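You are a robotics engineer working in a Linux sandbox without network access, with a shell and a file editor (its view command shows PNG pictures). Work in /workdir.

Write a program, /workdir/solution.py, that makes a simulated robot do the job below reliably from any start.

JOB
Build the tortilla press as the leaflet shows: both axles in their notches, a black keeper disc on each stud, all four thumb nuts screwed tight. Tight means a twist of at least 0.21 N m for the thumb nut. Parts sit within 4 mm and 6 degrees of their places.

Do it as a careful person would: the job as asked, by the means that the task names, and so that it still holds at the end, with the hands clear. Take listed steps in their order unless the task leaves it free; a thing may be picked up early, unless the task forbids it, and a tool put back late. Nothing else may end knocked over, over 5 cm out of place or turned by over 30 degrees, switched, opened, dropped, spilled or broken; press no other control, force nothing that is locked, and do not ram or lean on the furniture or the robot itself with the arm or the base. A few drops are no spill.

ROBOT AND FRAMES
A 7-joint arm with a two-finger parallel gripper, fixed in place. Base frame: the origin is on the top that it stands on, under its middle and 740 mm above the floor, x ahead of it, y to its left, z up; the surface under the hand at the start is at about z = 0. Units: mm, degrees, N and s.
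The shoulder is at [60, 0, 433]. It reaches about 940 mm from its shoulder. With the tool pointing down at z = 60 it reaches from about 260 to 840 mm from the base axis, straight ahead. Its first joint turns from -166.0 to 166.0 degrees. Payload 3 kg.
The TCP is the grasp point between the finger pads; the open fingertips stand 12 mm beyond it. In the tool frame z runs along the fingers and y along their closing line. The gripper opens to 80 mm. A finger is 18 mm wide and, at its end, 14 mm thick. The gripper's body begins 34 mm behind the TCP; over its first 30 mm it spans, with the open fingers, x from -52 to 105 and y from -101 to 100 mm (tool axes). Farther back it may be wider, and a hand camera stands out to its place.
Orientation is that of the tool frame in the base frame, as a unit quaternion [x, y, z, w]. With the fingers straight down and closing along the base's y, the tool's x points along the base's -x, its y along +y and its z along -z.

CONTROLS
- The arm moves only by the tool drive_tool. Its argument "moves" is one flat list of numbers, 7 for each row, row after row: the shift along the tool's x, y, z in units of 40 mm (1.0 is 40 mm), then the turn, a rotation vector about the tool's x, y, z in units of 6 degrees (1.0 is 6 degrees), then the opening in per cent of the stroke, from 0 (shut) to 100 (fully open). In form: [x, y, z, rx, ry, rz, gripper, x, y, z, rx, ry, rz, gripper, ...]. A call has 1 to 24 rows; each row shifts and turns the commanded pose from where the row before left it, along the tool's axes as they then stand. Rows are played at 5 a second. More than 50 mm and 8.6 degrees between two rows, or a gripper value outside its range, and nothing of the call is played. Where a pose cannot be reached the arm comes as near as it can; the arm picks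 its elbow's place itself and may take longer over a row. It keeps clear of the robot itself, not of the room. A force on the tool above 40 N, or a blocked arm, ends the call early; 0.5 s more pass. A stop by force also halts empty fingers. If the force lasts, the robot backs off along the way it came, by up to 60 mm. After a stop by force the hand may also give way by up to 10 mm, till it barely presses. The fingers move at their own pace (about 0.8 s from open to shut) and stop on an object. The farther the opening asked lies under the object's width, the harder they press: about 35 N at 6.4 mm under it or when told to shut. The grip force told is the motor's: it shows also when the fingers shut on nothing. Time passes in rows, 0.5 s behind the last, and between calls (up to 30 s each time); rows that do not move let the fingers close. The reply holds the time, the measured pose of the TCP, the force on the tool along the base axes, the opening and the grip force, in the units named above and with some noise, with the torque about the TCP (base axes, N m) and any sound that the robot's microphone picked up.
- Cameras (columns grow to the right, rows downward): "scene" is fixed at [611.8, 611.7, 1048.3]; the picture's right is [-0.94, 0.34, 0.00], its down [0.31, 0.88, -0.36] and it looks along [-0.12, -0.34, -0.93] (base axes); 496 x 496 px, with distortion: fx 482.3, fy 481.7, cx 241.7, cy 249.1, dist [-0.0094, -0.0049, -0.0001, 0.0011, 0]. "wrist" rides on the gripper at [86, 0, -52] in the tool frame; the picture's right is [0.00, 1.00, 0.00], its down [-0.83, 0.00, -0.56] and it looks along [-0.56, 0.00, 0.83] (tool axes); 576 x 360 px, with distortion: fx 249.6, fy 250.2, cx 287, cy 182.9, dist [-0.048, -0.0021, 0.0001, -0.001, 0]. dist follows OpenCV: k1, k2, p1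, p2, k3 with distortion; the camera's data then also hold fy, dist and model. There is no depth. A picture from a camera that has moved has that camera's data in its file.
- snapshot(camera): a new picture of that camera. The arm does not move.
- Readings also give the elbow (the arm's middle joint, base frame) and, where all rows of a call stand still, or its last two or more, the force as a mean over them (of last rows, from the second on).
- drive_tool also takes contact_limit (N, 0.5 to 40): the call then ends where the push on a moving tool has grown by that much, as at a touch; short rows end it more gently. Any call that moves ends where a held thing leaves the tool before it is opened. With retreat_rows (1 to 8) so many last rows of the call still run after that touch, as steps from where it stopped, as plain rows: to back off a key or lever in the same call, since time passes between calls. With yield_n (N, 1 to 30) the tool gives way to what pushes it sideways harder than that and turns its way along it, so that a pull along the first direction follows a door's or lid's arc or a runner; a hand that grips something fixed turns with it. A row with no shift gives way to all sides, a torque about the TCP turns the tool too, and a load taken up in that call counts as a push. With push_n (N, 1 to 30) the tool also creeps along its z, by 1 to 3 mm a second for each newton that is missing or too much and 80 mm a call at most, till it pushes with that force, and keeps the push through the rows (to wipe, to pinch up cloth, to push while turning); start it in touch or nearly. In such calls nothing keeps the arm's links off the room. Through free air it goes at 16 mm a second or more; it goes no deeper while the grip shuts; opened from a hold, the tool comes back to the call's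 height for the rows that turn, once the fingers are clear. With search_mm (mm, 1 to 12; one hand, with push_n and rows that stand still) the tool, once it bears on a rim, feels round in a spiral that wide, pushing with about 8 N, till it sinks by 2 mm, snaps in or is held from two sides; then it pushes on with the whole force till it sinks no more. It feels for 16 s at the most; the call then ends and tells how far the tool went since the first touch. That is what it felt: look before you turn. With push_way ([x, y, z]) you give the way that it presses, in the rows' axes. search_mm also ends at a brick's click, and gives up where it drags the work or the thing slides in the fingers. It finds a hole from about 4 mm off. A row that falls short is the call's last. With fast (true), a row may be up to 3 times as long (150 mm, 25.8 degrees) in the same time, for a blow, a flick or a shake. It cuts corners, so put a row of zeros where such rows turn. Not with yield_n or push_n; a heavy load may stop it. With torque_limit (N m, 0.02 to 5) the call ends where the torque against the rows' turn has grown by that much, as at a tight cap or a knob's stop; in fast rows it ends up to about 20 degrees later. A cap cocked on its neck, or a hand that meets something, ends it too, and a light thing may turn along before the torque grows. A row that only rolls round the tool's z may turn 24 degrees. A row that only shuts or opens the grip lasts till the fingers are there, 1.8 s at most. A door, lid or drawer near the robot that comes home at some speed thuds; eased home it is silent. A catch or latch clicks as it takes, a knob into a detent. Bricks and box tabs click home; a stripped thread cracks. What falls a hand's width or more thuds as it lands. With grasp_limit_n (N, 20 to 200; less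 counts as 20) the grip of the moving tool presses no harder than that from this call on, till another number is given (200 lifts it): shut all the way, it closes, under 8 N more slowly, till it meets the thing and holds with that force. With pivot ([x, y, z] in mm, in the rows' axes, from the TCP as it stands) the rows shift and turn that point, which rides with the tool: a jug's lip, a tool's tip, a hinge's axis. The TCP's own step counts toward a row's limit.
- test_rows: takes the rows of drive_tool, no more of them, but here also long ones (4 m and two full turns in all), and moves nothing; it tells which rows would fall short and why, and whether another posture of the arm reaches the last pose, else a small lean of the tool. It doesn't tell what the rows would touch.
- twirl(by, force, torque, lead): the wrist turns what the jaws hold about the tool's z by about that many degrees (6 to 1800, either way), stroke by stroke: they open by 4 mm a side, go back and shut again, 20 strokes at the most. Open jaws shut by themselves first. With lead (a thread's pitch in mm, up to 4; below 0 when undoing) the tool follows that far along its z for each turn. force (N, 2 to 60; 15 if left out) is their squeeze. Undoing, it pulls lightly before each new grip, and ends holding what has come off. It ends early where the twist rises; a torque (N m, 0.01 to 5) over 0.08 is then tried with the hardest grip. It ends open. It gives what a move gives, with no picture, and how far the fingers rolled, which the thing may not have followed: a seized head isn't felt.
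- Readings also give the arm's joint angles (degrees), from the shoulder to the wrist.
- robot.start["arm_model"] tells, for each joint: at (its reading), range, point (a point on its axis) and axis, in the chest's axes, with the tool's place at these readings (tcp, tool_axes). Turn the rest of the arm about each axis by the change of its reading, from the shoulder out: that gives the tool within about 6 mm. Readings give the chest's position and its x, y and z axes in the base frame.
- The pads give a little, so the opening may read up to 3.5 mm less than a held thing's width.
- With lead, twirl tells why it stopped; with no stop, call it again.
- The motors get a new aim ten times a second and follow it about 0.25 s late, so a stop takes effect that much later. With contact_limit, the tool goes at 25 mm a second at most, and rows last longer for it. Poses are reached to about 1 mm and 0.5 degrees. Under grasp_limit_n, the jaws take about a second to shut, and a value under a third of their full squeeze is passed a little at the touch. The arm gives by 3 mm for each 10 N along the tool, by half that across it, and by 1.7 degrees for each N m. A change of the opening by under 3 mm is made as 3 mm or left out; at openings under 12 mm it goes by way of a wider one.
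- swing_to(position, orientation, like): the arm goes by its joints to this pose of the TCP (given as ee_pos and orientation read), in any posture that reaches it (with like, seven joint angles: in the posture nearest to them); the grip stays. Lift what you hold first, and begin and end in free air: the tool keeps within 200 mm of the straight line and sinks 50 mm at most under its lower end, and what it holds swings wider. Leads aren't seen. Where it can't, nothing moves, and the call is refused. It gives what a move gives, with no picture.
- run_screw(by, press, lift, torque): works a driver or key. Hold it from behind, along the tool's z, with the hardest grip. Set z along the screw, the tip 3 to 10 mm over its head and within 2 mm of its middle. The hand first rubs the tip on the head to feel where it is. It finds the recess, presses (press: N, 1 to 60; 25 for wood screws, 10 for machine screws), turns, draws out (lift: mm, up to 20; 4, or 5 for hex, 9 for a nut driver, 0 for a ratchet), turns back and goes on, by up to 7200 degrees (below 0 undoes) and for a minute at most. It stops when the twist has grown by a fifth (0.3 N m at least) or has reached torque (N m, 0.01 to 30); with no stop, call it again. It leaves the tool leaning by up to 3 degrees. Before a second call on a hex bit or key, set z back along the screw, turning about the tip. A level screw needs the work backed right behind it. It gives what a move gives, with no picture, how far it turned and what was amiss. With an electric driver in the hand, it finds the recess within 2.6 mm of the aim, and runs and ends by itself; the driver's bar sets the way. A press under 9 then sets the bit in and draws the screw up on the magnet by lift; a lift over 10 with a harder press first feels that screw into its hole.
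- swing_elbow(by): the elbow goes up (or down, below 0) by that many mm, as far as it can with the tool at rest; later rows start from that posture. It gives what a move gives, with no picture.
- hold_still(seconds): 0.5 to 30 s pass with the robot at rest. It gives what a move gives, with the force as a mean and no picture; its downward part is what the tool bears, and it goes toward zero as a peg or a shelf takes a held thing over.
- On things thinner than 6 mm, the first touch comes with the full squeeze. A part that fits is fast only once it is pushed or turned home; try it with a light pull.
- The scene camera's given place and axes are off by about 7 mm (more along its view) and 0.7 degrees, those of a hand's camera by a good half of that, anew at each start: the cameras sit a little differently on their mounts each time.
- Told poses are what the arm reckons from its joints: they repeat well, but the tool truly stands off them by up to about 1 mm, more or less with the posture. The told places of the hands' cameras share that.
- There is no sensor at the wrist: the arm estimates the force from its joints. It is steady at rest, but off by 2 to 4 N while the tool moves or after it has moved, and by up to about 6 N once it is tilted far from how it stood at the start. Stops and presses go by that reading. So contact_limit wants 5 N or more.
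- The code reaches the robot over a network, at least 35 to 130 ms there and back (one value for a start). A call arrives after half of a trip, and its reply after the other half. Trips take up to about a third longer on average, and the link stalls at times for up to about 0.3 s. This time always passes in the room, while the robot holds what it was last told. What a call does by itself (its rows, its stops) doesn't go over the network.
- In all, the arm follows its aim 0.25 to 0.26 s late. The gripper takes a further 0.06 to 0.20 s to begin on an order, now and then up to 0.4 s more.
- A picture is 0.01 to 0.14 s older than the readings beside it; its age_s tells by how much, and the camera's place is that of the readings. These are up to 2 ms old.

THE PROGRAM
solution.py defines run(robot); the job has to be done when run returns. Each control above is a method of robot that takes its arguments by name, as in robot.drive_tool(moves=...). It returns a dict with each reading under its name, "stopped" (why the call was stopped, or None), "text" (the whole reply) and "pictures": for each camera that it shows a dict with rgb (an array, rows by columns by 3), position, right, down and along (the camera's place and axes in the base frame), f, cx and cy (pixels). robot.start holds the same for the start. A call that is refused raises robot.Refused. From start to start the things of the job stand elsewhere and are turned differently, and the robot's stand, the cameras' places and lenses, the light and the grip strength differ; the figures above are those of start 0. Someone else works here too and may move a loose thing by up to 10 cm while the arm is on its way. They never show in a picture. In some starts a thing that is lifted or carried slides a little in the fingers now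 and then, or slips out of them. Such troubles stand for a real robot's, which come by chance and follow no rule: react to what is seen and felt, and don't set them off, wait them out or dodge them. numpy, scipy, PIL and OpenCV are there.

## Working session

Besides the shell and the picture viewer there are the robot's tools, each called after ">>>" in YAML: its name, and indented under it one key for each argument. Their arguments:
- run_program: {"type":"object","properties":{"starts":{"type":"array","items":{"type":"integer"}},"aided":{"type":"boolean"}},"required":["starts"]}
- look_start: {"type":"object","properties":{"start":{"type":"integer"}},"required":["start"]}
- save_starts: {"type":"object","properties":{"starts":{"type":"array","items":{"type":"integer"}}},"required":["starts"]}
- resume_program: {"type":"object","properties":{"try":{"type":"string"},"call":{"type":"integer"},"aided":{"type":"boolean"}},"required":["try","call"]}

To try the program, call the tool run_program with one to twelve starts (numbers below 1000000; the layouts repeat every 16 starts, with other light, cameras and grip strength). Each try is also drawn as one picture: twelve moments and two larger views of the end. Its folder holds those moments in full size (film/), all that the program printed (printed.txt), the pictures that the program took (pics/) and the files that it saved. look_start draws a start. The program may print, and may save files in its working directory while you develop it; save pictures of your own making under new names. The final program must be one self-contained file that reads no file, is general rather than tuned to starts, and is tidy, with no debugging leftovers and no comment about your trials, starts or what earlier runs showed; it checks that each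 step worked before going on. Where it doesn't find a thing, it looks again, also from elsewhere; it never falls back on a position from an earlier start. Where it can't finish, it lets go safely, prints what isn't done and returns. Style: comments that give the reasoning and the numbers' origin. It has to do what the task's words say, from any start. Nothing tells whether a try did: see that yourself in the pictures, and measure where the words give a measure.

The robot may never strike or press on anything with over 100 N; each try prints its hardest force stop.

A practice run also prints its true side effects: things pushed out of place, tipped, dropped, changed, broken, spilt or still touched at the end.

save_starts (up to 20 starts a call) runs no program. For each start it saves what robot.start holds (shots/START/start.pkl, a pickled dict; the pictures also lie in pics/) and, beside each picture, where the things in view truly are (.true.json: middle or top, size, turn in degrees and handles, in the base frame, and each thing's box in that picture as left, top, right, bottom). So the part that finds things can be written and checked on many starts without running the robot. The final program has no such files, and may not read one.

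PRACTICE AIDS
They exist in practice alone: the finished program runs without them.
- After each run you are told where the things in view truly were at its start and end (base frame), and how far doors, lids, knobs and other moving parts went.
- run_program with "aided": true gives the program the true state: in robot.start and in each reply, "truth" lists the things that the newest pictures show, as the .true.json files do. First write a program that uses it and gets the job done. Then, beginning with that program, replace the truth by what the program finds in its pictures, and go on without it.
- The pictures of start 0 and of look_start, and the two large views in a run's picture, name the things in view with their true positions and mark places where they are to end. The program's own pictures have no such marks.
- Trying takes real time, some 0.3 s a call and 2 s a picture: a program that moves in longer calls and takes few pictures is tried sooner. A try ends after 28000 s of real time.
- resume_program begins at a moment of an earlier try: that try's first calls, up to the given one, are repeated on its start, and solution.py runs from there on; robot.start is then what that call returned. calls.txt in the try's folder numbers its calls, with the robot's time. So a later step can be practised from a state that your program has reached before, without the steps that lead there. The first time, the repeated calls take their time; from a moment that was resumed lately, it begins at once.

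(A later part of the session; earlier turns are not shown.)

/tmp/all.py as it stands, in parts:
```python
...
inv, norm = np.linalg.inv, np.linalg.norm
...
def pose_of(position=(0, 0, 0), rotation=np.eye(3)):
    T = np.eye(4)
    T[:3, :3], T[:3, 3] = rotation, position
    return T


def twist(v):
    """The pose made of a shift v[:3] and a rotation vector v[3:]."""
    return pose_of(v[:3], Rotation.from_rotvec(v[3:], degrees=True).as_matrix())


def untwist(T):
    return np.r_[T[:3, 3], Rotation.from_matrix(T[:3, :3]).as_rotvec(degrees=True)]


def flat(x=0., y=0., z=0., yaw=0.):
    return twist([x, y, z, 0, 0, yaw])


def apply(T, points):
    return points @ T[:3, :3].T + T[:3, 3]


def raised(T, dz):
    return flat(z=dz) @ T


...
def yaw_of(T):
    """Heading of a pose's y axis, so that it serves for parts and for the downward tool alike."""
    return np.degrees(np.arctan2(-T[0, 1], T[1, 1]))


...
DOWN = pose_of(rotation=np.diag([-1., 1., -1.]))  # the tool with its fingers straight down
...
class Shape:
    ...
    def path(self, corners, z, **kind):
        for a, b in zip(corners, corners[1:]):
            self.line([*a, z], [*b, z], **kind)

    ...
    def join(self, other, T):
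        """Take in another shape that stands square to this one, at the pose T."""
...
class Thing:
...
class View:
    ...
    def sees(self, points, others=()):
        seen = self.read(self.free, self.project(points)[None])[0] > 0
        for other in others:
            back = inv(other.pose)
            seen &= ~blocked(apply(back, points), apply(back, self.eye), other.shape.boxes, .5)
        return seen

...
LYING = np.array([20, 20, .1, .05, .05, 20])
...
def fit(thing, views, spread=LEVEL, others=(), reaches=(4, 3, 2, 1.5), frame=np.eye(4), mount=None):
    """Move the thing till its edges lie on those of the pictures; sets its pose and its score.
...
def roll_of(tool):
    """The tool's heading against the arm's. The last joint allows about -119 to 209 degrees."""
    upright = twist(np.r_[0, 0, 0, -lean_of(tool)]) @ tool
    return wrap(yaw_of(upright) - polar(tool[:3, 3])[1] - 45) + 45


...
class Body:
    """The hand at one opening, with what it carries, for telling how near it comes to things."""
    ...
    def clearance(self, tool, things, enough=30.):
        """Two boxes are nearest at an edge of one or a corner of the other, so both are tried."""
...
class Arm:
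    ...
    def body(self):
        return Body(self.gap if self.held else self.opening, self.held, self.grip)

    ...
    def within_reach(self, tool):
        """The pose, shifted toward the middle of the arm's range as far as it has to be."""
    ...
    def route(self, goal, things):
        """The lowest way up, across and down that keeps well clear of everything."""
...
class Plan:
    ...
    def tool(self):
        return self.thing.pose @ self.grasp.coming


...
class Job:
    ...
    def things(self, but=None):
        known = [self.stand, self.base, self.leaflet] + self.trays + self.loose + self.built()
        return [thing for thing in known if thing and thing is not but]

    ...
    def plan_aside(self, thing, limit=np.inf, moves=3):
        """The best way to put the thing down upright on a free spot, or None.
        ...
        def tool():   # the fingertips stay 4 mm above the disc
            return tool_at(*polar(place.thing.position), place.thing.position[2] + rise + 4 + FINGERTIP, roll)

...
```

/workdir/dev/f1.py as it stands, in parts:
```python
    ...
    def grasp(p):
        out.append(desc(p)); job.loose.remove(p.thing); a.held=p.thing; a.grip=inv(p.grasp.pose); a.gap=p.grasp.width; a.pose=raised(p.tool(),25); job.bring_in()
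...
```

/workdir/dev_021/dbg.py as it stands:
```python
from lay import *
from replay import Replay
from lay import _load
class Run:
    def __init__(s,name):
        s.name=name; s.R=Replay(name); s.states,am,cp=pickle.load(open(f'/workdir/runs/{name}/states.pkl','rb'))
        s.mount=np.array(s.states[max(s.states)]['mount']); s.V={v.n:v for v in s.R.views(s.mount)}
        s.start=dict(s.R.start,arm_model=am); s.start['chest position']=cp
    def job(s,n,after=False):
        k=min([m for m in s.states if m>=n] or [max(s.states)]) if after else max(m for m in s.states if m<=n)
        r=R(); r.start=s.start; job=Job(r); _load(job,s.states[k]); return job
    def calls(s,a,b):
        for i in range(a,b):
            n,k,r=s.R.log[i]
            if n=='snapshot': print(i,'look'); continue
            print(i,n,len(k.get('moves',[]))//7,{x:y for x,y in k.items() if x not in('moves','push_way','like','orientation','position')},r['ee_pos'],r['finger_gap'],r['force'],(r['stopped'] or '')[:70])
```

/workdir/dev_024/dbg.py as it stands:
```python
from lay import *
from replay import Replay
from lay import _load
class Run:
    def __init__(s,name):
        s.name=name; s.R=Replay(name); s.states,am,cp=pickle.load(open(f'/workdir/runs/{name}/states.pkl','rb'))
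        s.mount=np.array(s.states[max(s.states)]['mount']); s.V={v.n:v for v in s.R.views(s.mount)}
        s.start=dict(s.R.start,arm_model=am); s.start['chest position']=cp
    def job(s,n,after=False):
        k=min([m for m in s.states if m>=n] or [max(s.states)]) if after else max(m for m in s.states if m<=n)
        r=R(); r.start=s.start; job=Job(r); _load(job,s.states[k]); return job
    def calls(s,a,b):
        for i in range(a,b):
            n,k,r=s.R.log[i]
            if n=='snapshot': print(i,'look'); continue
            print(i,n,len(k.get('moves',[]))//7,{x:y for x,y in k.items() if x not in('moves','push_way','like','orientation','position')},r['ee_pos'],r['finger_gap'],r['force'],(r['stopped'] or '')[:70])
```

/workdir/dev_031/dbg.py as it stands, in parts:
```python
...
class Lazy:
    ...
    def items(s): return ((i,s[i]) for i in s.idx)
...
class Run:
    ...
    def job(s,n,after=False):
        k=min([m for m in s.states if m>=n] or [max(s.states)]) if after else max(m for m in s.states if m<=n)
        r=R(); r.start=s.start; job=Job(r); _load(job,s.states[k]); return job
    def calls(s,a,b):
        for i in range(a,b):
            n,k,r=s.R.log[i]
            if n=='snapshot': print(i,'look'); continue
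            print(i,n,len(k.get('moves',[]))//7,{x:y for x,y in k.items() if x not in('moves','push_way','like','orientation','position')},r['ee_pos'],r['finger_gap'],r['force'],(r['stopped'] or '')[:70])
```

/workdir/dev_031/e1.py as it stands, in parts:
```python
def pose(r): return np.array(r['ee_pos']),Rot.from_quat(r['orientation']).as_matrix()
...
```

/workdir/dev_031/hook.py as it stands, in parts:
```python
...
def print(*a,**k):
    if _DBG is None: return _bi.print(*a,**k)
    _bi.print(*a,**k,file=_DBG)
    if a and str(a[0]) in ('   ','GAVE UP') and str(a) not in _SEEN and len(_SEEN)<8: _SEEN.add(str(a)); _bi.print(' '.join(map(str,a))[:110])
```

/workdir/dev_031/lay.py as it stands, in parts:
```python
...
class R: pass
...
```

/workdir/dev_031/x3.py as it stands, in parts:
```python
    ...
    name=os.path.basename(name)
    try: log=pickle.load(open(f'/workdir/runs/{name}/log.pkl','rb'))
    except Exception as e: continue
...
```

```bash
cd /workdir/dev; export OMP_NUM_THREADS=1 OPENBLAS_NUM_THREADS=1; cat > a8.py <<'E'
from dbg import *
U=Run(sys.argv[1]); job=U.job(60); L=job.leaflet; print(L.position,yaw_of(L.pose))
for n,v in U.V.items():
    if n>int(sys.argv[2]): break
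    pts=apply(L.pose,L.shape.point)
    if v.sees(pts).mean()>.3:
        t=Thing('leaflet',L.pose.copy()); fit(t,[v],LYING,[],(20,14,8,5,3,2,1.5)); print(n,v.tool[:3,3].round(),(t.position-L.position).round(1),round(t.score,2))
E
python a8.py 032_start132 260
```

```text
[532.   34.2   3.4] 179.44363882209794
5 [387. 263. 341.] [-0.2 -5.  -0. ] 0.61
9 [567. 400. 339.] [-0.8 -0.1  0. ] 0.88
12 [424. 418. 340.] [-1.2 -0.4  0. ] 0.92
16 [479. 347. 190.] [-1.9 -1.9  0. ] 0.77
127 [275. 111.  83.] [ 0.8 -1.3  0. ] 0.85
133 [278. 104.  82.] [ 0.8 -1.2  0. ] 0.79
```

```bash
cd /workdir/runs; for d in 030_start* 032_start*; do echo -n "$d: "; grep -o "tighten.*" $d/debug.txt | awk '{printf "%s/%s/%s  ",$3,$4,$6}'; echo -n " twirls: "; grep -c twirled $d/debug.txt; done; sed -n '/lever post 2/,/keeper disc on short stud 1/p' 032_start132/debug.txt | cut -c1-150
```

```text
030_start80: 34.6/-0.06/34  37.3/0.27/45  33.4/0.07/17  32.8/-0.06/23   twirls: 12
030_start81: 32.1/-0.04/45  32.3/0.26/44  34.1/0.44/44  32.2/0.35/45   twirls: 12
030_start82: 20.7/0.17/45  21.2/0.3/45  20.8/0.16/45  21.1/0.2/45   twirls: 12
030_start83: 20.3/0.33/45  20.0/0.14/44  19.8/0.13/45  19.6/0.38/44   twirls: 12
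030_start84: 24.4/0.22/45  23.8/0.07/44  23.5/0.31/44  24.7/0.18/45   twirls: 12
030_start85: 34.0/0.43/45  34.5/0.2/45  33.8/0.54/44  34.2/0.11/45   twirls: 12
030_start86: 39.1/0.05/18  39.1/0.22/16  38.4/-0.17/45  39.0/-0.27/44   twirls: 13
030_start87:  twirls: 0
030_start88: 35.2/0.67/44  35.1/0.53/45  34.9/0.3/14  35.1/0.59/20   twirls: 12
030_start89: 25.9/0.06/45  25.9/0.3/44  26.1/0.16/45  26.0/-0.02/45   twirls: 13
030_start90:  twirls: 0
030_start91: 30.5/-0.02/44  31.1/0.15/45  30.2/0.21/45  31.0/0.07/22   twirls: 12
032_start105: 36.9/0.25/11  36.5/0.31/45  37.4/0.36/44  37.6/0.12/27   twirls: 13
032_start106: 32.2/-0.05/10  32.9/0.25/44  30.5/0.16/45  35.5/0.34/44   twirls: 13
032_start107: 30.1/-0.17/45  30.2/0.04/45  29.6/-0.04/45  30.5/0.19/44   twirls: 12
032_start108: 20.0/0.0/45  20.1/-0.12/45  20.3/0.17/45  20.1/0.07/45   twirls: 12
032_start109: 29.4/-0.08/45  34.1/0.09/44  33.3/0.02/45  33.5/-0.01/8   twirls: 13
032_start111: 33.6/0.25/21  34.0/0.33/44  34.0/0.1/30  33.8/-0.06/45   twirls: 12
032_start113: 33.9/-0.05/19  33.2/0.12/15  34.1/0.16/45  33.8/0.39/44   twirls: 12
032_start115: 33.1/-0.01/45  32.7/0.29/44  32.8/0.36/44  33.4/0.05/36   twirls: 13
032_start116: 24.8/0.36/44  24.7/0.16/44  24.8/-0.09/45  25.0/0.23/45   twirls: 12
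032_start118: 26.7/0.21/45  27.3/0.23/44  27.1/0.17/45  26.8/0.19/44   twirls: 19
032_start124: 31.9/0.03/44  32.4/-0.06/44  31.9/0.26/44  31.6/0.16/45   twirls: 14
032_start132: 36.4/0.03/45  37.4/0.45/44  37.3/0.17/44  37.1/0.21/44   twirls: 12
[122] lever post 2
[122]   plan post cost 21.4 open 58 [0.0, 0.0, 57.0, 0.0, -10.0, 0.0] [5.0, 0.0, 0.0] tilt 11
  take [277.3, 105.0, 0.1] -44.0 score 0.75 last 0.86 tilt 0.0
  gap 45.8 37.2 [-0.2, -0.4, -1.0, -0.5, 0.2, -0.1]
  grip [1.3, 0.1, -2.2, -1.3, -1.7, 0.5] 0.76 2 45.8
  grip [-1.2, 0.0, 0.9, 0.1, 1.8, -0.1] 0.79 2 45.8
  stop stopped in row 13: the force on the tool changed by as much as was asked; the commanded pose now lie 45.8
  lowered [-0.6, -0.8, -0.4, 0.0, 0.5, -0.5] h 0.5 [-1.9, -1.7, 2.3]
  plan post cost 3.3 open 42 [0.0, 2.0, 57.0, 0.0, 0.0, -90.0] [0.0, 0.0, 0.0] tilt 1
  take [733.5, 244.7, 4.0] 45.5 score 0.87 last 0.90 tilt 0.0
  gap 31.9 36.7 [-0.1, 1.2, -0.4, -0.2, 0.1, 0.0]
  grip [-0.4, 0.2, -0.2, 0.1, -0.4, -0.0] 0.81 2 31.9
  grip [-0.2, 0.0, -0.1, 0.2, 0.4, 0.1] 0.84 2 31.9
  base [-0.2, -1.0, -0.4, -0.0, -0.0, -0.0] 0.78 0.78
  grip [0.1, 0.0, -0.1, -0.1, -0.2, -0.0] 0.81 2 31.9
[160]   stop stopped in row 10: the force on the tool changed by as much as was asked; the commanded pose now lie 31.9
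  lowered [0.0, 0.3, -83.6, -0.1, 0.1, 0.1] h 83.6 [0.6, -1.7, -0.5]
  felt None [0.1, 0.0, -4.4, -0.1, 0.0, 0.1]
  rocked [0.1, 0.0, -4.3, 0.0, -0.1, -0.1] [-0.6, -2.2, 2.6]
  rocked [0.0, 0.2, -0.4, -0.2, -0.1, 0.1] [-1.8, -2.4, 4.6]
[166]   base [-0.2, 0.4, 0.2, -0.0, -0.0, 0.0] 0.81 0.80
  placed [0.1, 5.5, 4.5, 2.3, 0.4, 1.0] 0.72
  base [0.1, 0.2, 0.1, -0.0, 0.0, -0.1] 0.77 0.77
  placed [0.2, -0.3, 0.1, 0.1, 0.7, 0.0] 0.77
[170] press lever
[170]   plan lever cost 9.0 open 35 [30.0, 0.0, 16.0, -47.0, 0.0, 174.0] [0.0, 0.0, -0.0] tilt 30
  take [70.1, 327.9, 4.0] -90.1 score 0.72 last 0.79 tilt 0.0
  gap 24.9 37.2 [-0.0, 0.1, -0.1, -0.1, 0.1, -0.1]
  grip [-1.6, 0.0, 3.2, -0.2, 1.9, 0.3] 0.73 2 24.6
  grip [0.1, 0.0, -0.2, 0.7, -0.4, 0.6] 0.79 2 24.6
  base [-0.3, 0.2, -0.2, -0.0, 0.0, -0.2] 0.57 0.57
  grip [1.5, 0.1, -1.7, 0.7, -2.2, 0.7] 0.75 2 24.6
[188]   stop stopped in row 4: the force on the tool changed by as much as was asked; the commanded pose now lies 24.6
  lowered [-0.3, 0.2, 1.4, -0.1, -1.8, 0.1] h -1.4 [-0.2, -0.1, -2.0]
[192]   base [0.3, -0.3, -0.4, -0.0, 0.0, 0.0] 0.63 0.63
  placed [-0.4, -0.3, 0.0, -0.4, 1.0, -0.3] 0.85
[194] keeper disc on short stud 1
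```

```bash
cd /workdir/dev; export OMP_NUM_THREADS=1 OPENBLAS_NUM_THREADS=1; python a8.py 032_start132 600 | tail -n +7;  python a8.py 032_start116 600 | tail -n +3; cat > a9.py <<'E'
from dbg import *
U=Run('032_start118')
for i,(n,k,r) in enumerate(U.R.log):
    if n=='twirl' and i>390: print(i,r['text'][:700].replace('\n',' | '),'\n')
E
python a9.py
```

```text
133 [278. 104.  82.] [ 0.8 -1.2  0. ] 0.79
9 [571. 403. 340.] [ 0.4 -0.1  0. ] 0.87
12 [424. 420. 340.] [-0.3  0.   0. ] 0.93
16 [480. 351. 190.] [-0.4 -1.2  0. ] 0.9
26 [812. 246. 300.] [ 0.2 -0.   0. ] 0.89
128 [276. 111.  85.] [ 1.2 -1.3 -0. ] 0.85
133 [277. 105.  82.] [ 1.2 -1.2  0. ] 0.79
260 [431. 168.  89.] [-0.1 -5.  -0. ] 0.62
404 t: 1399.9 | ee_pos: [380.0, 262.2, 123.0] | orientation: [0.827, 0.563, 0.005, 0.002] | force: [0.8, -1.0, 0.0] | mean force: [0.83, -0.95, -0.02] | ft_torque: [0.16, -0.02, -0.05] | finger_gap: 45.8 | gripper_force: 0.1 | joint angles: [68.9, 23.8, -20.8, 148.4, 42.1, 11.7, 119.9] | elbow: [158.9, 173.7, 691.1] | chest position: [-0.1, -0.0, 433.0] | chest axes: [[1.0, 0.0, 0.0], [0.0, 1.0, 0.0], [0.0, 0.0, 1.0]] | fingers rolled: 1050.0 | strokes: 7 

406 t: 1462.0 | ee_pos: [379.8, 262.1, 118.3] | orientation: [0.83, 0.558, 0.0, 0.003] | force: [-0.9, 0.2, 1.3] | mean force: [-0.96, 0.25, 1.25] | ft_torque: [0.03, -0.19, 0.01] | finger_gap: 44.9 | gripper_force: 0.1 | joint angles: [69.1, 24.8, -20.9, 147.8, 43.1, 12.1, 119.8] | elbow: [160.0, 179.2, 688.0] | chest position: [-0.1, -0.0, 433.0] | chest axes: [[1.0, 0.0, 0.0], [0.0, 1.0, 0.0], [0.0, 0.0, 1.0]] | fingers rolled: 900.0 | strokes: 6 

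408 t: 1540.6 | ee_pos: [379.2, 261.9, 120.2] | orientation: [-0.574, 0.819, -0.001, -0.002] | force: [1.0, 0.0, 0.8] | mean force: [1.0, -0.12, 0.55] | ft_torque: [0.12, -0.03, 0.04] | finger_gap: 45.1 | gripper_force: 0.0 | joint angles: [24.2, 22.1, 9.9, 149.8, -24.7, 9.4, -12.2] | elbow: [231.1, 93.0, 694.8] | chest position: [-0.1, -0.0, 433.0] | chest axes: [[1.0, 0.0, 0.0], [0.0, 1.0, 0.0], [0.0, 0.0, 1.0]] | fingers rolled: 513.0 | strokes: 9 

410 t: 1607.8 | ee_pos: [376.9, 260.7, 126.5] | orientation: [-0.103, 0.995, -0.007, -0.006] | force: [2.5, -0.1, -0.8] | mean force: [2.55, 0.22, -0.97] | ft_torque: [0.17, 0.07, -0.11] | finger_gap: 44.7 | gripper_force: 0.1 | joint angles: [38.9, 20.0, 0.2, 151.2, -1.7, 9.9, 29.1] | elbow: [203.9, 117.0, 701.9] | chest position: [-0.1, -0.0, 433.0] | chest axes: [[1.0, 0.0, 0.0], [0.0, 1.0, 0.0], [0.0, 0.0, 1.0]] | fingers rolled: 779.0 | strokes: 7 

428 t: 1696.9 | ee_pos: [374.3, 259.5, 123.3] | orientation: [-0.082, 0.997, -0.001, -0.003] | force: [2.6, -0.3, -0.7] | mean force: [2.7, -0.3, -0.68] | ft_torque: [0.13, 0.25, 0.0] | finger_gap: 44.7 | gripper_force: 0.1 | joint angles: [40.9, 20.4, -0.8, 151.8, 2.6, 8.2, 28.1] | elbow: [203.2, 122.0, 699.9] | chest position: [-0.1, -0.0, 433.0] | chest axes: [[1.0, 0.0, 0.0], [0.0, 1.0, 0.0], [0.0, 0.0, 1.0]] | fingers rolled: 570.0 | strokes: 9 

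430 t: 1773.6 | ee_pos: [372.6, 258.7, 126.8] | orientation: [0.237, 0.972, -0.002, 0.0] | force: [0.5, -0.1, -1.9] | mean force: [0.53, -0.08, -1.86] | ft_torque: [0.08, 0.1, -0.06] | finger_gap: 44.4 | gripper_force: 0.0 | joint angles: [50.6, 20.0, -7.4, 152.0, 16.0, 8.7, 55.3] | elbow: [184.9, 135.9, 702.1] | chest position: [-0.1, -0.0, 433.0] | chest axes: [[1.0, 0.0, 0.0], [0.0, 1.0, 0.0], [0.0, 0.0, 1.0]] | fingers rolled: 637.0 | strokes: 9 

432 t: 1842.2 | ee_pos: [371.8, 258.6, 127.1] | orientation: [0.725, -0.689, -0.006, 0.006] | force: [0.3, -1.2, -1.1] | mean force: [0.22, -1.41, -1.05] | ft_torque: [0.18, -0.11, 0.09] | finger_gap: 44.9 | gripper_force: 0.1 | joint angles: [16.7, 21.0, 16.4, 150.9, -29.2, 11.0, -32.1] | elbow: [233.0, 76.0, 699.9] | chest position: [-0.1, -0.0, 433.0] | chest axes: [[1.0, 0.0, 0.0], [0.0, 1.0, 0.0], [0.0, 0.0, 1.0]] | fingers rolled: 659.0 | strokes: 7 

434 t: 1884.4 | ee_pos: [371.9, 258.0, 126.4] | orientation: [0.214, 0.977, -0.002, -0.005] | force: [0.2, -1.0, 0.0] | mean force: [0.29, -0.99, -0.02] | ft_torque: [0.2, -0.03, -0.06] | finger_gap: 44.4 | gripper_force: 0.1 | joint angles: [46.8, 19.8, -4.6, 152.2, 12.0, 8.9, 55.2] | elbow: [191.0, 130.1, 702.9] | chest position: [-0.1, -0.0, 433.0] | chest axes: [[1.0, 0.0, 0.0], [0.0, 1.0, 0.0], [0.0, 0.0, 1.0]] | fingers rolled: 356.0 | strokes: 6 | stopped: the twist at the wrist rose to the torque asked for 
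```

```bash
cd /workdir/dev; grep -l ft_torque *.py; echo; cat e3.py | head -60; for d in /workdir/runs/0*/; do if grep -q "ft_torque" $d/solution.py 2>/dev/null; then echo -n "$(basename $d) "; fi; done | cut -c1-600
```

```text
e6.py
p5_pick.py

def run(robot):
    rec=_Rec(robot)
    try:
        job=Job(rec); job.survey(); _mark(job)
        print('mount',np.round(job.arm.mount,1).tolist(),'missing',{k:job.missing(k) for k in PARTS if job.missing(k)},'trays',len(job.trays),'leaflet',job.leaflet and round(job.leaflet.score,2))
    finally: rec.save()
007_start0 008_start0 009_start0 010_start0 011_start0 012_start0 013_start0 014_start0 015_start0 016_start0 017_start1 017_start2 017_start3 017_start4 017_start5 017_start6 017_start7 017_start8 018_start10 018_start11 018_start12 018_start13 018_start14 018_start15 018_start2 018_start3 018_start4 018_start7 018_start8 018_start9 019_start0 019_start1 019_start2 019_start5 020_start16 020_start19 020_start20 020_start22 020_start23 020_start24 020_start25 020_start26 020_start27 020_start28 020_start29 020_start30 021_start33 021_start34 021_start36 021_start37 021_start38 021_start39 021_
```

```bash
cd /workdir/dev; export OMP_NUM_THREADS=1 OPENBLAS_NUM_THREADS=1; cat > a10.py <<'E'
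from dbg import *
import collections
for name in sys.argv[1:]:
    U=Run(name); L=U.R.log; out=[]
    for i,(n,k,r) in enumerate(L):
        if k.get('torque_limit'):
            a,b=L[i-1][2],L[i+1][2]
            out.append('%.2f>%.2f>%.2f%s'%(a['ft_torque'][2],r['ft_torque'][2],b['ft_torque'][2],'*' if r['stopped'] else ''))
            f=r['gripper_force']
    print(name,f,*out)
E
python a10.py 030_start82 030_start83 032_start108 030_start84 032_start116 030_start89 032_start118 032_start107 032_start124 032_start132 032_start105
```

```text
030_start82 21.1 0.14>0.17>0.18 0.29>0.30>0.34 0.28>0.16>0.21 0.19>0.20>0.15
030_start83 19.6 0.16>0.33>0.16 -0.04>0.14>0.05 0.25>0.13>0.05 0.27>0.38>0.20
032_start108 20.1 -0.14>0.00>-0.11 -0.23>-0.12>-0.23 -0.02>0.17>-0.09 -0.23>0.07>-0.09
030_start84 24.7 -0.07>0.22>-0.01 0.02>0.07>-0.09 -0.17>0.31>-0.04 0.09>0.18>-0.09
032_start116 25.0 -0.06>0.36>-0.04 0.02>0.16>-0.10 0.16>-0.09>-0.13 -0.13>0.23>0.01
030_start89 26.0 -0.06>0.06>-0.06 0.12>0.30>-0.01 -0.03>0.16>-0.09 -0.03>-0.02>-0.02
032_start118 26.8 -0.14>0.21>-0.13 0.02>0.23>-0.03 -0.05>0.17>-0.01 -0.11>0.19>-0.06
032_start107 30.5 -0.01>-0.17>-0.16 0.05>0.04>-0.10 -0.13>-0.04>-0.11 0.04>0.19>-0.12
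032_start124 31.6 -0.02>0.03>-0.20 -0.01>-0.06>-0.29 -0.11>0.26>-0.14 -0.03>0.16>-0.06
032_start132 37.1 -0.15>0.03>0.12 -0.14>0.45>-0.05 0.17>0.17>0.01 0.08>0.21>-0.04
032_start105 37.6 0.06>0.25>0.21* 0.01>0.31>0.22 0.13>0.36>0.15 0.23>0.12>0.14*
```

```bash
cd /workdir/dev; cat e5.py e6.py e7.py; for d in 009 010 011 012 013 014 015 016; do echo "== $d"; tail -c 1500 /workdir/runs/${d}_start0/printed.txt; done
```

```text
def run(robot):
    rec=_Rec(robot); rec.quiet=True
    try:
        job=Job(rec); _load(job,_STATE); arm=job.arm
        plate=[t for t in job.loose if t.kind=='plate'][0]
        for N in (8,14):
            way=-heading(polar(plate.position)[1]); spot=apply(plate.pose,np.array([12,0,20.]))+60*way
            arm.opening=0
            tool=tool_at(*polar(spot),spot[2],0)@twist([0,0,0,0,-20,0])@flat(z=-13)
            _bi.print(arm.reaches(tool),polar(spot))
            arm.travel(raised(tool,50),job.things()); v=arm.look(); job.refit(plate,[v]); P=plate.pose.copy()
            arm.line(raised(tool,-8),2,contact_limit=6); _bi.print(arm.pose[:3,3],arm.reply['force'])
            a=arm.pose
            arm.play([a]*2+[flat(*way*2*k)@a for k in range(11)],push_n=N,push_way=(-a[2,:3]).tolist()); _bi.print((arm.pose-a)[:3,3],arm.reply['force'],arm.reply['stopped'])
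            arm.line(raised(arm.pose,50),8); v=arm.look()
            best=None
            for d in (0,10,20):
                t=Thing('plate',flat(*way*d)@P); fit(t,[v],LYING,(),(9,6,4,3,2,1.5))
                if not best or t.score>best.score: best=t
            plate.pose=best.pose; _bi.print('moved',(plate.pose-P)[:3,3]@way,untwist(inv(P)@plate.pose),best.score)
    finally: rec.save()
def run(robot):
    rec=_Rec(robot)
    try:
        job=Job(rec); _load(job,_STATE); arm=job.arm; place=job.places[9]; arm.held=None; arm.opening=44.8
        axis=job.base.pose@place.poses[0]
        T=flat(*axis[:2,3],71+12+3.5,yaw_of(arm.pose))@DOWN
        arm.line(T,2,1); arm.settle(T); arm.look(); arm.fingers(0)
        def show(tag):
            t=[t for t in arm.reply.get('truth',[]) if t['name']=='thumb nut' and t['centre'][2]>40]
            return f"{yaw_of(arm.pose):.0f}/{t[0]['yaw'] if t else 0:.0f}:{arm.reply['ft_torque'][2]:.2f}"
        print(show(''),arm.gap)
        for d,n in ((-4,12),(3,22)):
            out=[]
            for k in range(n):
                arm.play([arm.pose@flat(yaw=d)]); out.append(show(''))
                if abs(arm.reply['ft_torque'][2])>.9: break
            print(' '.join(out))
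        arm.fingers(45); print(show(''))
    finally: rec.save()
def run(robot):
    rec=_Rec(robot); rec.quiet=True
    try:
        job=Job(rec); _load(job,_STATE); arm=job.arm; arm.opening=0
        B=job.base.pose; stud=apply(B,np.array([104,-44,117.])); other=apply(B,np.array([104,44,117.]))
        pts=[(x,0) for x in (-58,-50,-42,-34,-27,-19,19,27,35,45,55,65,75,85,95,103,111)]+[(-42,14),(-42,24),(-42,-24),(-42,34),(86,14),(86,22),(86,30),(86,-30),(55,18),(0,40),(0,70),(0,95),(0,106),(20,70),(28,70),(36,70),(-28,70),(20,98)]
        out=[]
        for (x,y) in pts:
            best=None
            for yaw in range(-90,200,10):
                T=flat(yaw=35+yaw)@DOWN; T[:3,3]=stud-T[:3,:3]@[x,y,-28]
                o=apply(inv(T),other)
                d=min(box_distance(np.array([[o[0],o[1],0]]),np.array([[[-56,-108,-9],[56,108,9]],[[0,-30,-9],[110,30,9]]]))[0],20)
                if d<8 or not arm.reaches(T): continue
                depth=0
                body=Body(0)
                while depth<60 and body.clearance(raised(T,-depth-4),job.loose+job.trays)>8 and job.base.distance(apply(raised(T,-depth-4),body.points[body.points[:,2]>-30])).min()>2 and T[2,3]-depth>28: depth+=4
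                sc=depth-abs(wrap(yaw_of(T)-yaw_of(arm.pose)))/15
                if best is None or sc>best[0]: best=(sc,T,depth)
            if best is None: out.append(f'{x},{y}:?'); continue
            _,T,depth=best
            arm.play(arm.sweep(arm.pose,raised(T,60))+arm.sweep(raised(T,60),T,15)+[T])
            st=arm.play([raised(arm.pose,-k) for k in np.arange(2,depth+.1,2)],contact_limit=6)
            p=apply(inv(arm.pose),stud)
            out.append(f'{p[0]:.0f},{p[1]:.0f}:{"" if st else ">"}{-p[2]:.0f}')
            arm.line(raised(T,60))
        print('  '.join(out))
    finally: rec.save()
== 009
h 8.057673293727007
none 4.1>4.1(0s,4N) 0.4>0.4(0s,4N) 0.6>0.6(0s,8N) 3.9>3.9(0s,4N) 3.7>3.7(0s,2N) 3.9>3.9(0s,3N)
search 3.7>3.4(6s,2N) 4.1>-0.2(10s,2N) 4.1>-0.0(10s,1N) 3.7>3.5(17s,8N) 6.6>-0.2(12s,2N) 5.3>-0.4(17s,5N)
circle3 3.9>-0.1(5s,2N) 3.5>0.7(5s,1N) 3.7>3.6(5s,4N) 3.7>0.1(5s,3N) 3.9>-0.2(5s,3N) 3.6>3.3(5s,9N)
circle6 6.8>-0.4(5s,3N) -0.2>-0.2(0s,3N) 3.4>3.4(5s,4N) 3.6>3.3(5s,4N) 3.2>-0.9(5s,3N) 3.2>3.1(5s,7N)
depth 6.2>2.9(5s,0N) 3.4>0.9(5s,4N) 3.2>3.1(5s,8N) 3.5>0.4(5s,5N) 3.2>-0.0(5s,0N) 3.0>2.8(5s,6N)
  grip [-0.11, -0.14, -0.55, 0.11, -0.02, 0.23] 0.64 0.64
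  base [-0.3, 0.25, 0.48, 0.0, 0.01, -0.26] 0.53
== 010
h 7.957673293727012
plain [0.4 -0.4 0.2] [-0.3 -0.2 0.0] [0.1 0.0 0.2] 0.3
plain [0.5 -0.1 -0.3] [-0.1 -0.2 -0.1] [0.1 -0.2 0.0] 4.1
plain [-0.4 0.1 -0.1] [0.1 -0.2 -0.1] [-0.1 -0.2 0.0] 0.3
plain [0.1 0.1 0.3] [0.1 0.1 0.3] [-0.1 0.1 0.5] 0.3
plain [0.0 0.0 -0.2] [0.0 0.0 -0.2] [0.1 0.0 0.0] 0.2
  base [-0.19, 0.1, -0.96, 0.01, 0.04, -0.11] 0.37
a [0.6 -0.1 -0.2] [4.1 3.9 3.7] [0.5 -0.3 0.0] [-2.4 -2.5  4.2]
a [-0.4 -0.0 0.0] [0.5] [-0.4 -0.0 0.0] [ 1.2 -2.1 -0.6]
a [-0.2 0.2 -0.2] [1.4] [-0.2 0.2 -0.2] [-0.9 -6.9  1.7]
a [-0.5 -0.3 -0.2] [ 3.2 -0. ] [-0.2 -0.1 -0.4] [-2.1  1.2  3. ]
a [0.5 0.2 1.7] [ 3.8 -0.2] [-0.1 -0.1 1.3] [-1.  -0.6  2.1]
a [0.4 -0.3 -1.6] [3.8 3.6 3.7] [0.5 -0.3 -1.5] [-4.3 -2.8  7.4]
a [0.2 0.6 1.0] [4.2 4.  4. ] [-0.2 0.7 0.8] [ 1.1 -6.2  2.3]
  base [-0.24, 0.26, -0.26, -0.03, 0.01, -0.1] 0.39
b [0.6 0.1 0.0] [3.9 3.9 3.8] [0.7 -0.2 -0.2] [-3.9 -0.9  6.7]
b [-0.3 0.2 0.0] [0.2] [-0.3 0.2 0.0] [-1.2  2.  -1.4]
b [-0.1 0.5 0.0] [4.  0.1] [0.5 0.9 -0.3] [-0.7  0.5  2.1]
b [0.1 -0.6 0.2] [ 3.9 -0.1] [-0.2 -0.3 0.2] [0.1 3.4 2.9]
b [0.5 0.4 1.3] [ 3.7 -0.3] [0.0 0.2 1.5] [-0.9  1.   3. ]
b [0.6 -0.4 -1.1] [ 3.8 -0.4] [0.2 -0.4 -1.5] [-2.5  1.4  3.7]
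b [0.0 0.5 1.1] [ 3.6 -0.4] [0.1 1.4 1.0] [-1.1 -1.4  3.1]
  grip [0.39, -0.11, 0.01, 0.09, 0.17, 0.41] 0.64 0.66
  base [-0.31, 0.23, -0.28, -0.02, 0.01, -0.13] 0.59
== 011
4.1 0. ] [-0.3 0.8 0.2] [-1.5 -5.5  5.2]
6 [-0.4 -0.6 0.2] [4.  3.8 3.8] [-0.6 -0.7 -0.1] [-1.9  4.1  4.7]
6 [-0.0 0.4 1.5] [3.8 0. ] [-0.5 -0.1 1.5] [-2.9 -0.2  5.6]
6 [0.1 -0.2 -1.6] [4.  3.9 3.9] [0.2 -0.4 -1.4] [-5.   0.6  5.7]
6 [-0.2 0.8 1.2] [ 4.1 -0.1] [-0.7 0.2 0.9] [-1.7 -2.9  6.1]
  base [-0.14, -0.16, 0.07, -0.01, -0.01, -0.0] 0.39
8 [0.3 0.2 0.1] [3.8 3.7 3.7] [0.2 -0.3 -0.1] [-5.  -2.4  3.9]
8 [0.3 0.3 0.2] [3.8 3.8 3.8] [0.6 -0.1 0.1] [-6.2 -0.9  4.4]
8 [-0.8 0.6 0.2] [ 3.9 -0.1] [-0.4 0.2 0.1] [0.2 0.  5.1]
8 [0.0 0.8 0.1] [ 3.9  3.7 -0.1] [0.1 0.6 -0.1] [-1.7 -0.6  4.6]
8 [-0.3 -0.3 0.2] [ 4.1  3.8 -0.1] [-0.2 -1.1 0.1] [-1.8  6.7  3. ]
8 [-0.1 -0.8 1.3] [3.9 0.7] [-0.6 -0.4 1.2] [-3.6 -1.6 -0.4]
8 [0.1 -0.2 -1.6] [3.8 3.6 3.6] [0.5 -0.4 -1.9] [-6.4 -0.5  4.1]
8 [0.0 0.7 1.0] [3.8 0. ] [-0.3 0.4 0.7] [-1.9 -3.9  6.9]
  base [-0.07, -0.25, -0.43, 0.01, 0.01, 0.21] 0.32
4 [0.5 0.1 0.1] [3.7 3.7 3.6] [0.6 0.0 -0.1] [-5.6 -1.1  5.7]
4 [0.4 0.3 -0.1] [3.9 3.8 3.7] [0.7 0.7 0.1] [-9.  -3.4  5. ]
4 [-0.4 0.8 0.2] [ 3.9 -0.2] [-0.6 0.7 -0.1] [1.4 0.9 3.8]
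4 [0.3 1.1 -0.1] [ 4.  -0.1] [0.0 0.8 -0.1] [ 0.2 -2.6  3.8]
4 [0.1 -0.6 0.1] [3.9 3.7 3.8] [0.2 -0.4 -0.3] [-1.4  4.2  4.1]
4 [0.1 -0.5 1.4] [3.5 0.9] [-0.2 -0.2 1.2] [-0.5  3.3 -0.5]
4 [0.3 -0.2 -1.1] [3.6 3.5 3.6] [0.5 -0.7 -1.4] [-4.3  1.6  3. ]
4 [-0.2 0.7 1.0] [ 3.5 -0.1] [-0.5 0.6 1.2] [-0.4 -0.7  3.9]
  grip [1.19, -0.07, -0.29, 0.05, 0.44, 0.11] 0.61 0.62
  base [-0.42, -0.13, -0.12, -0.02, 0.0, 0.04] 0.50
== 012
h 7.957673293727012
2.2 [0.5 -0.2 0.0] [ 4.1  4.  -0.1] [0.2 -0.6 -0.2] [-2.4 -0.1  4.7]
2.2 [0.5 -0.3 0.2] [ 4.  -0.1] [0.2 -0.4 0.2] [-1.1 -0.6  3.9]
2.2 [-0.3 -0.5 0.2] [0.4] [-0.3 -0.5 0.2] [ 1.   1.7 -1. ]
2.2 [-0.1 0.3 -0.2] [1.3] [-0.1 0.3 -0.2] [ 1.1 -4.  -0.5]
2.2 [-0.2 0.3 0.2] [0.3] [-0.2 0.3 0.2] [ 0.3 -0.8 -2. ]
2.2 [0.5 0.2 1.6] [4.1 0.1] [-0.2 0.1 1.1] [-2.6 -2.6  5.1]
2.2 [0.3 0.0 -1.4] [ 4.3  3.6 -0.1] [-0.1 -0.5 -1.4] [-2.1  0.6  6.2]
2.2 [0.3 0.1 -1.0] [ 4.2  2.3 -0.2] [0.1 0.3 -0.8] [-0.7 -0.5  2.8]
2.2 [0.1 0.5 -0.3] [0.1] [0.1 0.5 -0.3] [ 0.6  1.3 -0.2]
3 [0.5 -0.3 0.3] [ 3.8 -0.1] [-0.0 -0.3 0.0] [-2.9 -0.1  5.6]
3 [0.6 -0.3 0.4] [ 3.5  3.1 -0. ] [0.3 0.3 0.3] [-3.2  0.5  2.6]
3 [-0.6 -0.1 0.2] [3.3 3.2 3.2 3.2 3.3 3.1 3.2] [-0.6 0.1 -0.1] [0.1 0.3 3.7]
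3 [0.5 0.5 0.2] [ 4.2 -0. ] [0.2 1.3 0.0] [-1.3 -1.8  4.5]
3 [-0.3 0.4 0.0] [ 3.5 -0.2] [0.2 0.9 0.3] [-2.5 -1.   7.2]
3 [-0.4 -0.1 1.8] [3.6 0.2] [-0.3 0.5 1.5] [ 0.  -0.8  7.4]
3 [-0.1 -0.0 -0.8] [ 3.7  3.6 -0.2] [-0.2 -0.1 -1.1] [-0.5  2.9  4.1]
3 [0.2 -0.1 -1.1] [ 3.3  3.4 -0.2] [-0.4 -0.3 -1.1] [-2.5  0.4  4.6]
3 [0.5 -0.0 0.2] [ 3.5 -0.1] [-0.3 -0.0 0.1] [ 0.5 -1.4  6.9]
  grip [0.69, -0.05, 0.01, 0.27, 0.38, -0.14] 0.56 0.57
  base [-0.4, 0.17, -0.36, 0.02, 0.01, -0.13] 0.45
== 013
0], [0.0, 1.0, 0.0], [0.0, 0.0, 1.0]]
fingers rolled: 360.0
strokes: 3
h 5.287363851950531 [ -1.2  -0.2  -5.3  -0.2   1.1 179.9]
[{'name': 'thumb nut', 'centre': [627.0, 333.0, 85.0], 'size': [30.0, 30.0, 15.0], 'yaw': -56.0, 'tilt': 0, 'foot_top_z': [77.0, 92.0]}]
t: 460.0
ee_pos: [628.0, 333.0, 87.9]
orientation: [-0.621, 0.784, -0.002, -0.001]
force: [1.4, -0.5, -3.3]
mean force: [1.3, -0.45, -3.2]
ft_torque: [-0.04, 0.01, -0.03]
finger_gap: 44.8
gripper_force: 0.1
joint angles: [20.4, 50.5, 10.5, 97.3, -15.1, 33.8, -36.9]
elbow: [332.0, 116.9, 571.0]
chest position: [-0.2, -0.1, 433.0]
chest axes: [[1.0, 0.0, 0.0], [0.0, 1.0, 0.0], [0.0, 0.0, 1.0]]
fingers rolled: 360.0
strokes: 4
h 3.387363851950539 [-1.1 -0.5 -3.4 -0.4 -0.2 -0.2]
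[{'name': 'thumb nut', 'centre': [627.0, 333.0, 83.0], 'size': [30.0, 30.0, 15.0], 'yaw': -57.0, 'tilt': 0, 'foot_top_z': [76.0, 91.0]}]
t: 489.4
ee_pos: [627.6, 332.5, 86.3]
orientation: [-0.616, 0.787, -0.004, -0.005]
force: [1.2, 0.2, -1.8]
mean force: [0.96, 0.16, -1.95]
ft_torque: [-0.14, 0.06, 0.03]
finger_gap: 44.8
gripper_force: 0.1
joint angles: [19.1, 51.0, 11.9, 96.9, -17.5, 34.4, -34.8]
elbow: [334.9, 113.0, 568.9]
chest position: [-0.2, -0.1, 433.0]
chest axes: [[1.0, 0.0, 0.0], [0.0, 1.0, 0.0], [0.0, 0.0, 1.0]]
fingers rolled: 360.0
strokes: 4
h 1.7873638519505306 [-0.5 -0.2 -1.8 -0.5  0.3  0.5]
[{'name': 'thumb nut', 'centre': [627.0, 333.0, 82.0], 'size': [30.0, 30.0, 15.0], 'yaw': -59.0, 'tilt': 0, 'foot_top_z': [75.0, 90.0]}]
== 014
 asked for
t: 593.0
ee_pos: [627.9, 332.8, 87.2]
orientation: [0.26, 0.966, -0.001, 0.003]
force: [-0.3, 0.9, 0.2]
mean force: [-0.29, 0.82, 0.1]
ft_torque: [-0.16, -0.12, -0.08]
finger_gap: 45.0
gripper_force: 0.0
joint angles: [35.7, 50.0, -5.5, 97.8, 7.5, 32.4, 56.1]
elbow: [303.9, 166.0, 573.1]
chest position: [-0.2, -0.1, 433.0]
chest axes: [[1.0, 0.0, 0.0], [0.0, 1.0, 0.0], [0.0, 0.0, 1.0]]
fingers rolled: 107.0
strokes: 4
stopped: the twist at the wrist rose to the torque asked for
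[ -0.2   0.4  16.2   0.6  -0.2 148.3]
[{'name': 'thumb nut', 'centre': [627.0, 333.0, 78.0], 'size': [30.0, 30.0, 15.0], 'yaw': -71.0, 'tilt': 0, 'foot_top_z': [71.0, 86.0]}]
t: 609.9
ee_pos: [627.7, 331.6, 87.8]
orientation: [0.708, 0.706, -0.001, 0.005]
force: [0.6, 0.0, -1.8]
mean force: [0.53, -0.25, -1.76]
ft_torque: [-0.02, 0.07, -0.04]
finger_gap: 44.8
gripper_force: 0.1
joint angles: [46.3, 51.6, -16.7, 97.2, 22.4, 34.5, 107.1]
elbow: [282.0, 197.9, 567.1]
chest position: [-0.2, -0.1, 433.0]
chest axes: [[1.0, 0.0, 0.0], [0.0, 1.0, 0.0], [0.0, 0.0, 1.0]]
fingers rolled: 120.0
strokes: 2
[ 0.1  1.6 16.8  0.7 -0.1 88.3]
[{'name': 'thumb nut', 'centre': [627.0, 333.0, 78.0], 'size': [30.0, 30.0, 15.0], 'yaw': -72.0, 'tilt': 0, 'foot_top_z': [71.0, 86.0]}]
dict_keys(['stopped', 'text', 't', 'ee_pos', 'orientation', 'force', 'mean force', 'ft_torque', 'finger_gap', 'gripper_force', 'joint angles', 'elbow', 'chest position', 'chest axes', 'fingers rolled', 'strokes', 'truth', 'pictures'])
== 015
-90/-72:0.01 28.6
-87/-71:-0.26 -82/-67:-0.13 -78/-63:-0.11 -74/-59:-0.12 -70/-55:-0.16 -66/-51:-0.03 -62/-47:0.01 -58/-43:-0.08 -54/-39:-0.05 -50/-35:0.09 -46/-31:0.06 -42/-27:0.03
-45/-30:0.09 -48/-33:-0.03 -51/-36:-0.02 -54/-39:0.00 -57/-42:0.00 -60/-45:-0.05 -63/-48:0.08 -66/-51:-0.08 -69/-54:0.11 -72/-57:0.09 -75/-60:0.09 -78/-63:0.09 -81/-66:0.10 -84/-69:0.24 -86/-71:0.21 -90/-73:0.32 -92/-75:0.30 -95/-78:0.47 -98/-78:0.26 -102/-78:0.32 -105/-78:0.27 -107/-79:0.23
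-108/-79:-0.02
== 016
-58,1:>72  -50,-1:45  -42,-1:45  -34,0:45  -27,-1:44  -19,-1:36  20,1:37  27,0:>63  35,0:>65  44,0:>76  55,0:>72  65,1:73  75,1:60  85,0:54  96,0:49  105,0:58  112,-0:>88  -42,13:44  -42,24:>77  -42,-25:>64  -42,34:>72  87,15:52  86,22:>88  86,30:>88  87,-29:>88  55,18:>72  1,41:34  -1,70:34  0,97:37  0,106:>88  20,70:35  27,69:>88  36,70:>88  -28,71:>84  20,99:45
```

```bash
cd /workdir/dev; export OMP_NUM_THREADS=1 OPENBLAS_NUM_THREADS=1; cat > a11.py <<'E'
from dbg import *
U=Run('032_start132'); U.calls(122,160)
job=U.job(122); L=job.leaflet
for i in range(123,160):
    n,k,r=U.R.log[i]
    if n=='drive_tool' and len(k['moves'])>7*4:
        last=[x for x in U.R.log[:i] if 'ee_pos' in x[2]][-1][2]
        T=pose_of(last['ee_pos'],Rotation.from_quat(last['orientation']).as_matrix()); out=[]
        for row in np.reshape(k['moves'],(-1,7)):
            T=T@twist(row[:6]*[40,40,40,6,6,6]); c=Body(60).clearance(T,[L],80); out.append(f'{T[:3,3].round().astype(int).tolist()}r{roll_of(T):.0f}c{c:.0f}')
        if min(int(o.split('c')[1]) for o in out)<40 and len(out)>9: print(i,' '.join(out),r['joint angles'],r['elbow'])
E
python a11.py
```

```text
122 look
123 drive_tool 23 {} [429.7, 207.5, 131.4] 57.7 [0.3, -1.2, 0.7] 
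124 look
125 drive_tool 24 {'contact_limit': 12} [274.7, 110.9, 83.2] 57.7 [-0.3, 1.4, -0.5] 
126 drive_tool 1 {'contact_limit': 12} [274.9, 110.9, 83.3] 57.7 [-0.4, 1.4, -0.6] 
127 look
128 drive_tool 1 {'contact_limit': 12} [274.9, 111.0, 83.3] 57.7 [-0.9, 1.6, -0.5] 
129 drive_tool 1 {'contact_limit': 12} [274.7, 110.6, 83.3] 57.7 [-1.3, 1.5, -0.5] 
130 drive_tool 10 {'contact_limit': 8} [276.7, 104.8, 57.2] 57.7 [-0.2, -1.9, 0.6] 
131 drive_tool 2 {} [276.9, 105.2, 58.1] 45.8 [-1.0, -3.3, 3.6] 
132 drive_tool 6 {'contact_limit': 25} [277.4, 104.3, 81.7] 45.8 [-0.4, -2.7, -1.3] 
133 look
134 drive_tool 24 {'contact_limit': 15} [402.2, 163.7, 111.1] 45.8 [0.2, -2.1, -1.3] 
135 drive_tool 7 {'contact_limit': 15} [438.9, 180.9, 119.8] 45.8 [1.3, -3.7, -1.5] 
136 drive_tool 18 {} [733.1, 246.8, 99.7] 45.8 [0.6, -1.9, -0.4] 
137 look
138 drive_tool 8 {'contact_limit': 8} [733.4, 245.5, 68.9] 45.8 [-0.1, -1.0, 1.1] 
139 drive_tool 15 {'contact_limit': 6} [733.5, 245.5, 61.2] 45.8 [-1.9, -1.7, 2.3] stopped in row 13: the force on the tool changed by as much as was ask
140 drive_tool 2 {} [733.5, 245.5, 61.1] 53.9 [-1.5, -1.5, 1.7] 
141 drive_tool 4 {} [729.5, 243.2, 86.0] 53.9 [-2.9, -2.0, -0.8] 
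142 drive_tool 17 {} [732.9, 246.8, 136.2] 41.8 [0.1, -0.3, -1.1] 
143 look
144 drive_tool 7 {'contact_limit': 12} [731.1, 246.5, 87.8] 41.8 [0.5, -1.3, 0.7] 
145 look
146 drive_tool 1 {'contact_limit': 12} [731.8, 245.9, 87.9] 41.8 [0.3, -1.1, 0.6] 
147 drive_tool 10 {'contact_limit': 8} [732.7, 247.3, 61.3] 41.8 [0.5, -0.7, 0.1] 
148 drive_tool 2 {} [732.7, 247.3, 61.4] 31.9 [0.5, -0.8, 0.3] 
149 drive_tool 6 {'contact_limit': 25} [732.6, 247.2, 86.1] 31.9 [1.5, -1.6, -0.9] 
150 look
151 drive_tool 24 {} [381.3, 294.7, 214.6] 31.9 [0.7, -0.8, 0.2] 
152 drive_tool 2 {} [381.0, 295.5, 195.1] 31.9 [0.4, -1.1, 0.4] 
153 drive_tool 1 {} [380.9, 295.4, 194.8] 31.9 [0.4, -1.2, 0.2] 
154 look
155 drive_tool 6 {'contact_limit': 8} [381.7, 294.7, 176.2] 31.9 [1.0, -1.3, -0.5] 
156 drive_tool 1 {'contact_limit': 12} [381.8, 294.4, 178.0] 31.9 [1.0, -1.0, -1.2] 
157 drive_tool 1 {'contact_limit': 12} [380.9, 294.8, 176.7] 31.9 [1.0, -0.5, -0.1] 
158 drive_tool 1 {'contact_limit': 12} [381.9, 295.0, 177.0] 31.9 [1.3, -1.4, -0.1] 
159 drive_tool 1 {'contact_limit': 12} [381.7, 294.9, 176.8] 31.9 [1.5, -1.2, -0.1] 
125 [423, 203, 129]r-74c71 [417, 199, 127]r-74c67 [410, 195, 125]r-74c62 [404, 191, 124]r-73c58 [398, 187, 122]r-73c53 [391, 183, 120]r-73c49 [385, 179, 118]r-73c44 [378, 175, 116]r-73c40 [372, 171, 114]r-73c36 [366, 167, 112]r-73c34 [359, 163, 110]r-73c34 [353, 159, 108]r-73c31 [346, 155, 106]r-73c26 [340, 151, 104]r-73c23 [333, 147, 102]r-73c21 [327, 143, 100]r-72c21 [321, 139, 98]r-72c22 [314, 135, 96]r-72c24 [308, 131, 94]r-72c27 [301, 127, 92]r-72c22 [295, 123, 90]r-72c19 [289, 119, 88]r-72c18 [282, 115, 86]r-72c20 [276, 111, 84]r-71c20 [67.1, 29.5, -31.1, 173.2, -16.5, -16.0, 99.0] [183.9, 182.8, 673.0]
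130 [275, 110, 80]r-72c18 [275, 109, 77]r-71c16 [275, 109, 75]r-71c15 [276, 108, 72]r-71c14 [276, 108, 69]r-71c12 [276, 107, 66]r-71c10 [277, 107, 63]r-71c8 [277, 106, 60]r-71c6 [277, 105, 57]r-70c6 [277, 105, 57]r-70c6 [63.1, 37.9, -27.2, 170.2, -16.4, -22.0, 99.9] [207.9, 207.9, 637.1]
134 [283, 107, 83]r-70c13 [288, 109, 84]r-70c11 [293, 112, 86]r-70c9 [298, 114, 87]r-70c9 [304, 117, 88]r-70c11 [309, 119, 89]r-70c14 [314, 122, 91]r-70c17 [319, 124, 92]r-70c14 [325, 127, 93]r-70c10 [330, 129, 95]r-70c8 [335, 132, 96]r-70c7 [340, 134, 97]r-70c7 [346, 137, 98]r-70c7 [351, 139, 100]r-70c10 [356, 142, 101]r-70c13 [361, 144, 102]r-70c15 [367, 147, 103]r-70c15 [372, 149, 105]r-70c15 [377, 152, 106]r-70c15 [382, 154, 107]r-70c18 [388, 157, 109]r-70c20 [393, 159, 110]r-70c23 [398, 162, 111]r-70c26 [403, 164, 112]r-70c29 [51.4, 22.9, -23.2, 154.6, -19.1, 6.3, 93.1] [206.0, 130.0, 695.0]
```

```bash
cd /workdir/dev; export OMP_NUM_THREADS=1 OPENBLAS_NUM_THREADS=1; cat > a12.py <<'E'
from dbg import *
for name in ('032_start132','032_start116'):
    U=Run(name); job=U.job(124); arm=job.arm
    post=min(job.loose,key=lambda t:norm(t.position-[277,105,0]))
    t0=time.time(); p=job.plan_aside(post); print(p.cost,untwist(p.grasp.pose@inv(DOWN)).round(),p.grasp.slant,roll_of(p.tool()),p.target[:3,3],'shift',(arm.within_reach(p.tool()@flat(z=-75))-p.tool()@flat(z=-75))[:3,3],time.time()-t0)
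    v=U.V[133]; arm.pose=v.tool; job.loose.remove(post); arm.held=post; arm.grip=inv(raised(v.tool,-24))@post.pose; arm.gap=45.8
    goal=raised(flat(733.5,244.7,4,45.5)@inv(arm.grip),40); t0=time.time()
    try:
        way=arm.route(goal,job.things()); b=arm.body()
        print(' '.join(f'{T[:3,3].round().astype(int).tolist()}r{roll_of(T):.0f}c{b.clearance(T,job.things()):.0f}' for T in way[::2]))
    except Trouble as e: print(e)
    print(time.time()-t0)
E
python a12.py; grep -c "" /dev/null; grep -l winding /workdir/runs/03[02]*/debug.txt | wc -l; cat > a13.py <<'E'
from dbg import *
# long contact-limited moves = lines that were shifted for reach
for name in sorted(os.path.basename(d) for d in glob.glob('/workdir/runs/03[02]_start*')):
    L=pickle.load(open(f'/workdir/runs/{name}/log.pkl','rb')); last=L[0][2]; out=[]
    for i,(n,k,r) in enumerate(L):
        if not isinstance(r,dict) or 'ee_pos' not in r: continue
        d=norm(np.subtract(r['ee_pos'],last['ee_pos'])[:2])
        if k.get('contact_limit') and d>45 and n=='drive_tool': out.append((i,k['contact_limit'],round(d),np.round(last['ee_pos']).astype(int).tolist()))
        last=r
    print(name,out)
E
python a13.py
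```

```text
21.359689915676476 [  0.   0.  57.   0. -10.   0.] 5 -70.02033211974921 [732.6 245.2   4. ] shift [157.1  87.9   0. ] 1.5714702606201172
there is no clear way for the arm
5.846411943435669
21.28893673692794 [  0.   0.  57.   0. -10.   0.] 5 -70.06298498129257 [732.7 245.9   4. ] shift [157.1  87.8   0. ] 1.5087673664093018
there is no clear way for the arm
5.964037656784058
0
3
030_start80 []
030_start81 []
030_start82 [(71, 15, 47, [849, 311, 51])]
030_start83 [(57, 15, 46, [821, 367, 50])]
030_start84 [(64, 15, 46, [782, 370, 41]), (121, 12, 181, [430, 206, 131])]
030_start85 [(60, 15, 55, [846, 312, 48])]
030_start86 [(74, 15, 57, [807, 365, 44])]
030_start87 []
030_start88 [(64, 15, 48, [795, 362, 44])]
030_start89 [(61, 15, 45, [824, 313, 46])]
030_start90 []
030_start91 [(89, 15, 47, [789, 420, 48])]
032_start105 [(68, 15, 46, [825, 312, 46])]
032_start106 []
032_start107 [(76, 15, 48, [790, 422, 49])]
032_start108 []
032_start109 []
032_start111 []
032_start113 []
032_start115 [(62, 15, 47, [822, 366, 49])]
032_start116 [(126, 12, 182, [431, 207, 130]), (134, 15, 140, [276, 106, 82])]
032_start118 [(60, 15, 57, [807, 365, 44])]
032_start124 []
032_start132 [(79, 15, 48, [782, 370, 41]), (125, 12, 183, [430, 208, 131]), (134, 15, 138, [277, 104, 82])]
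```

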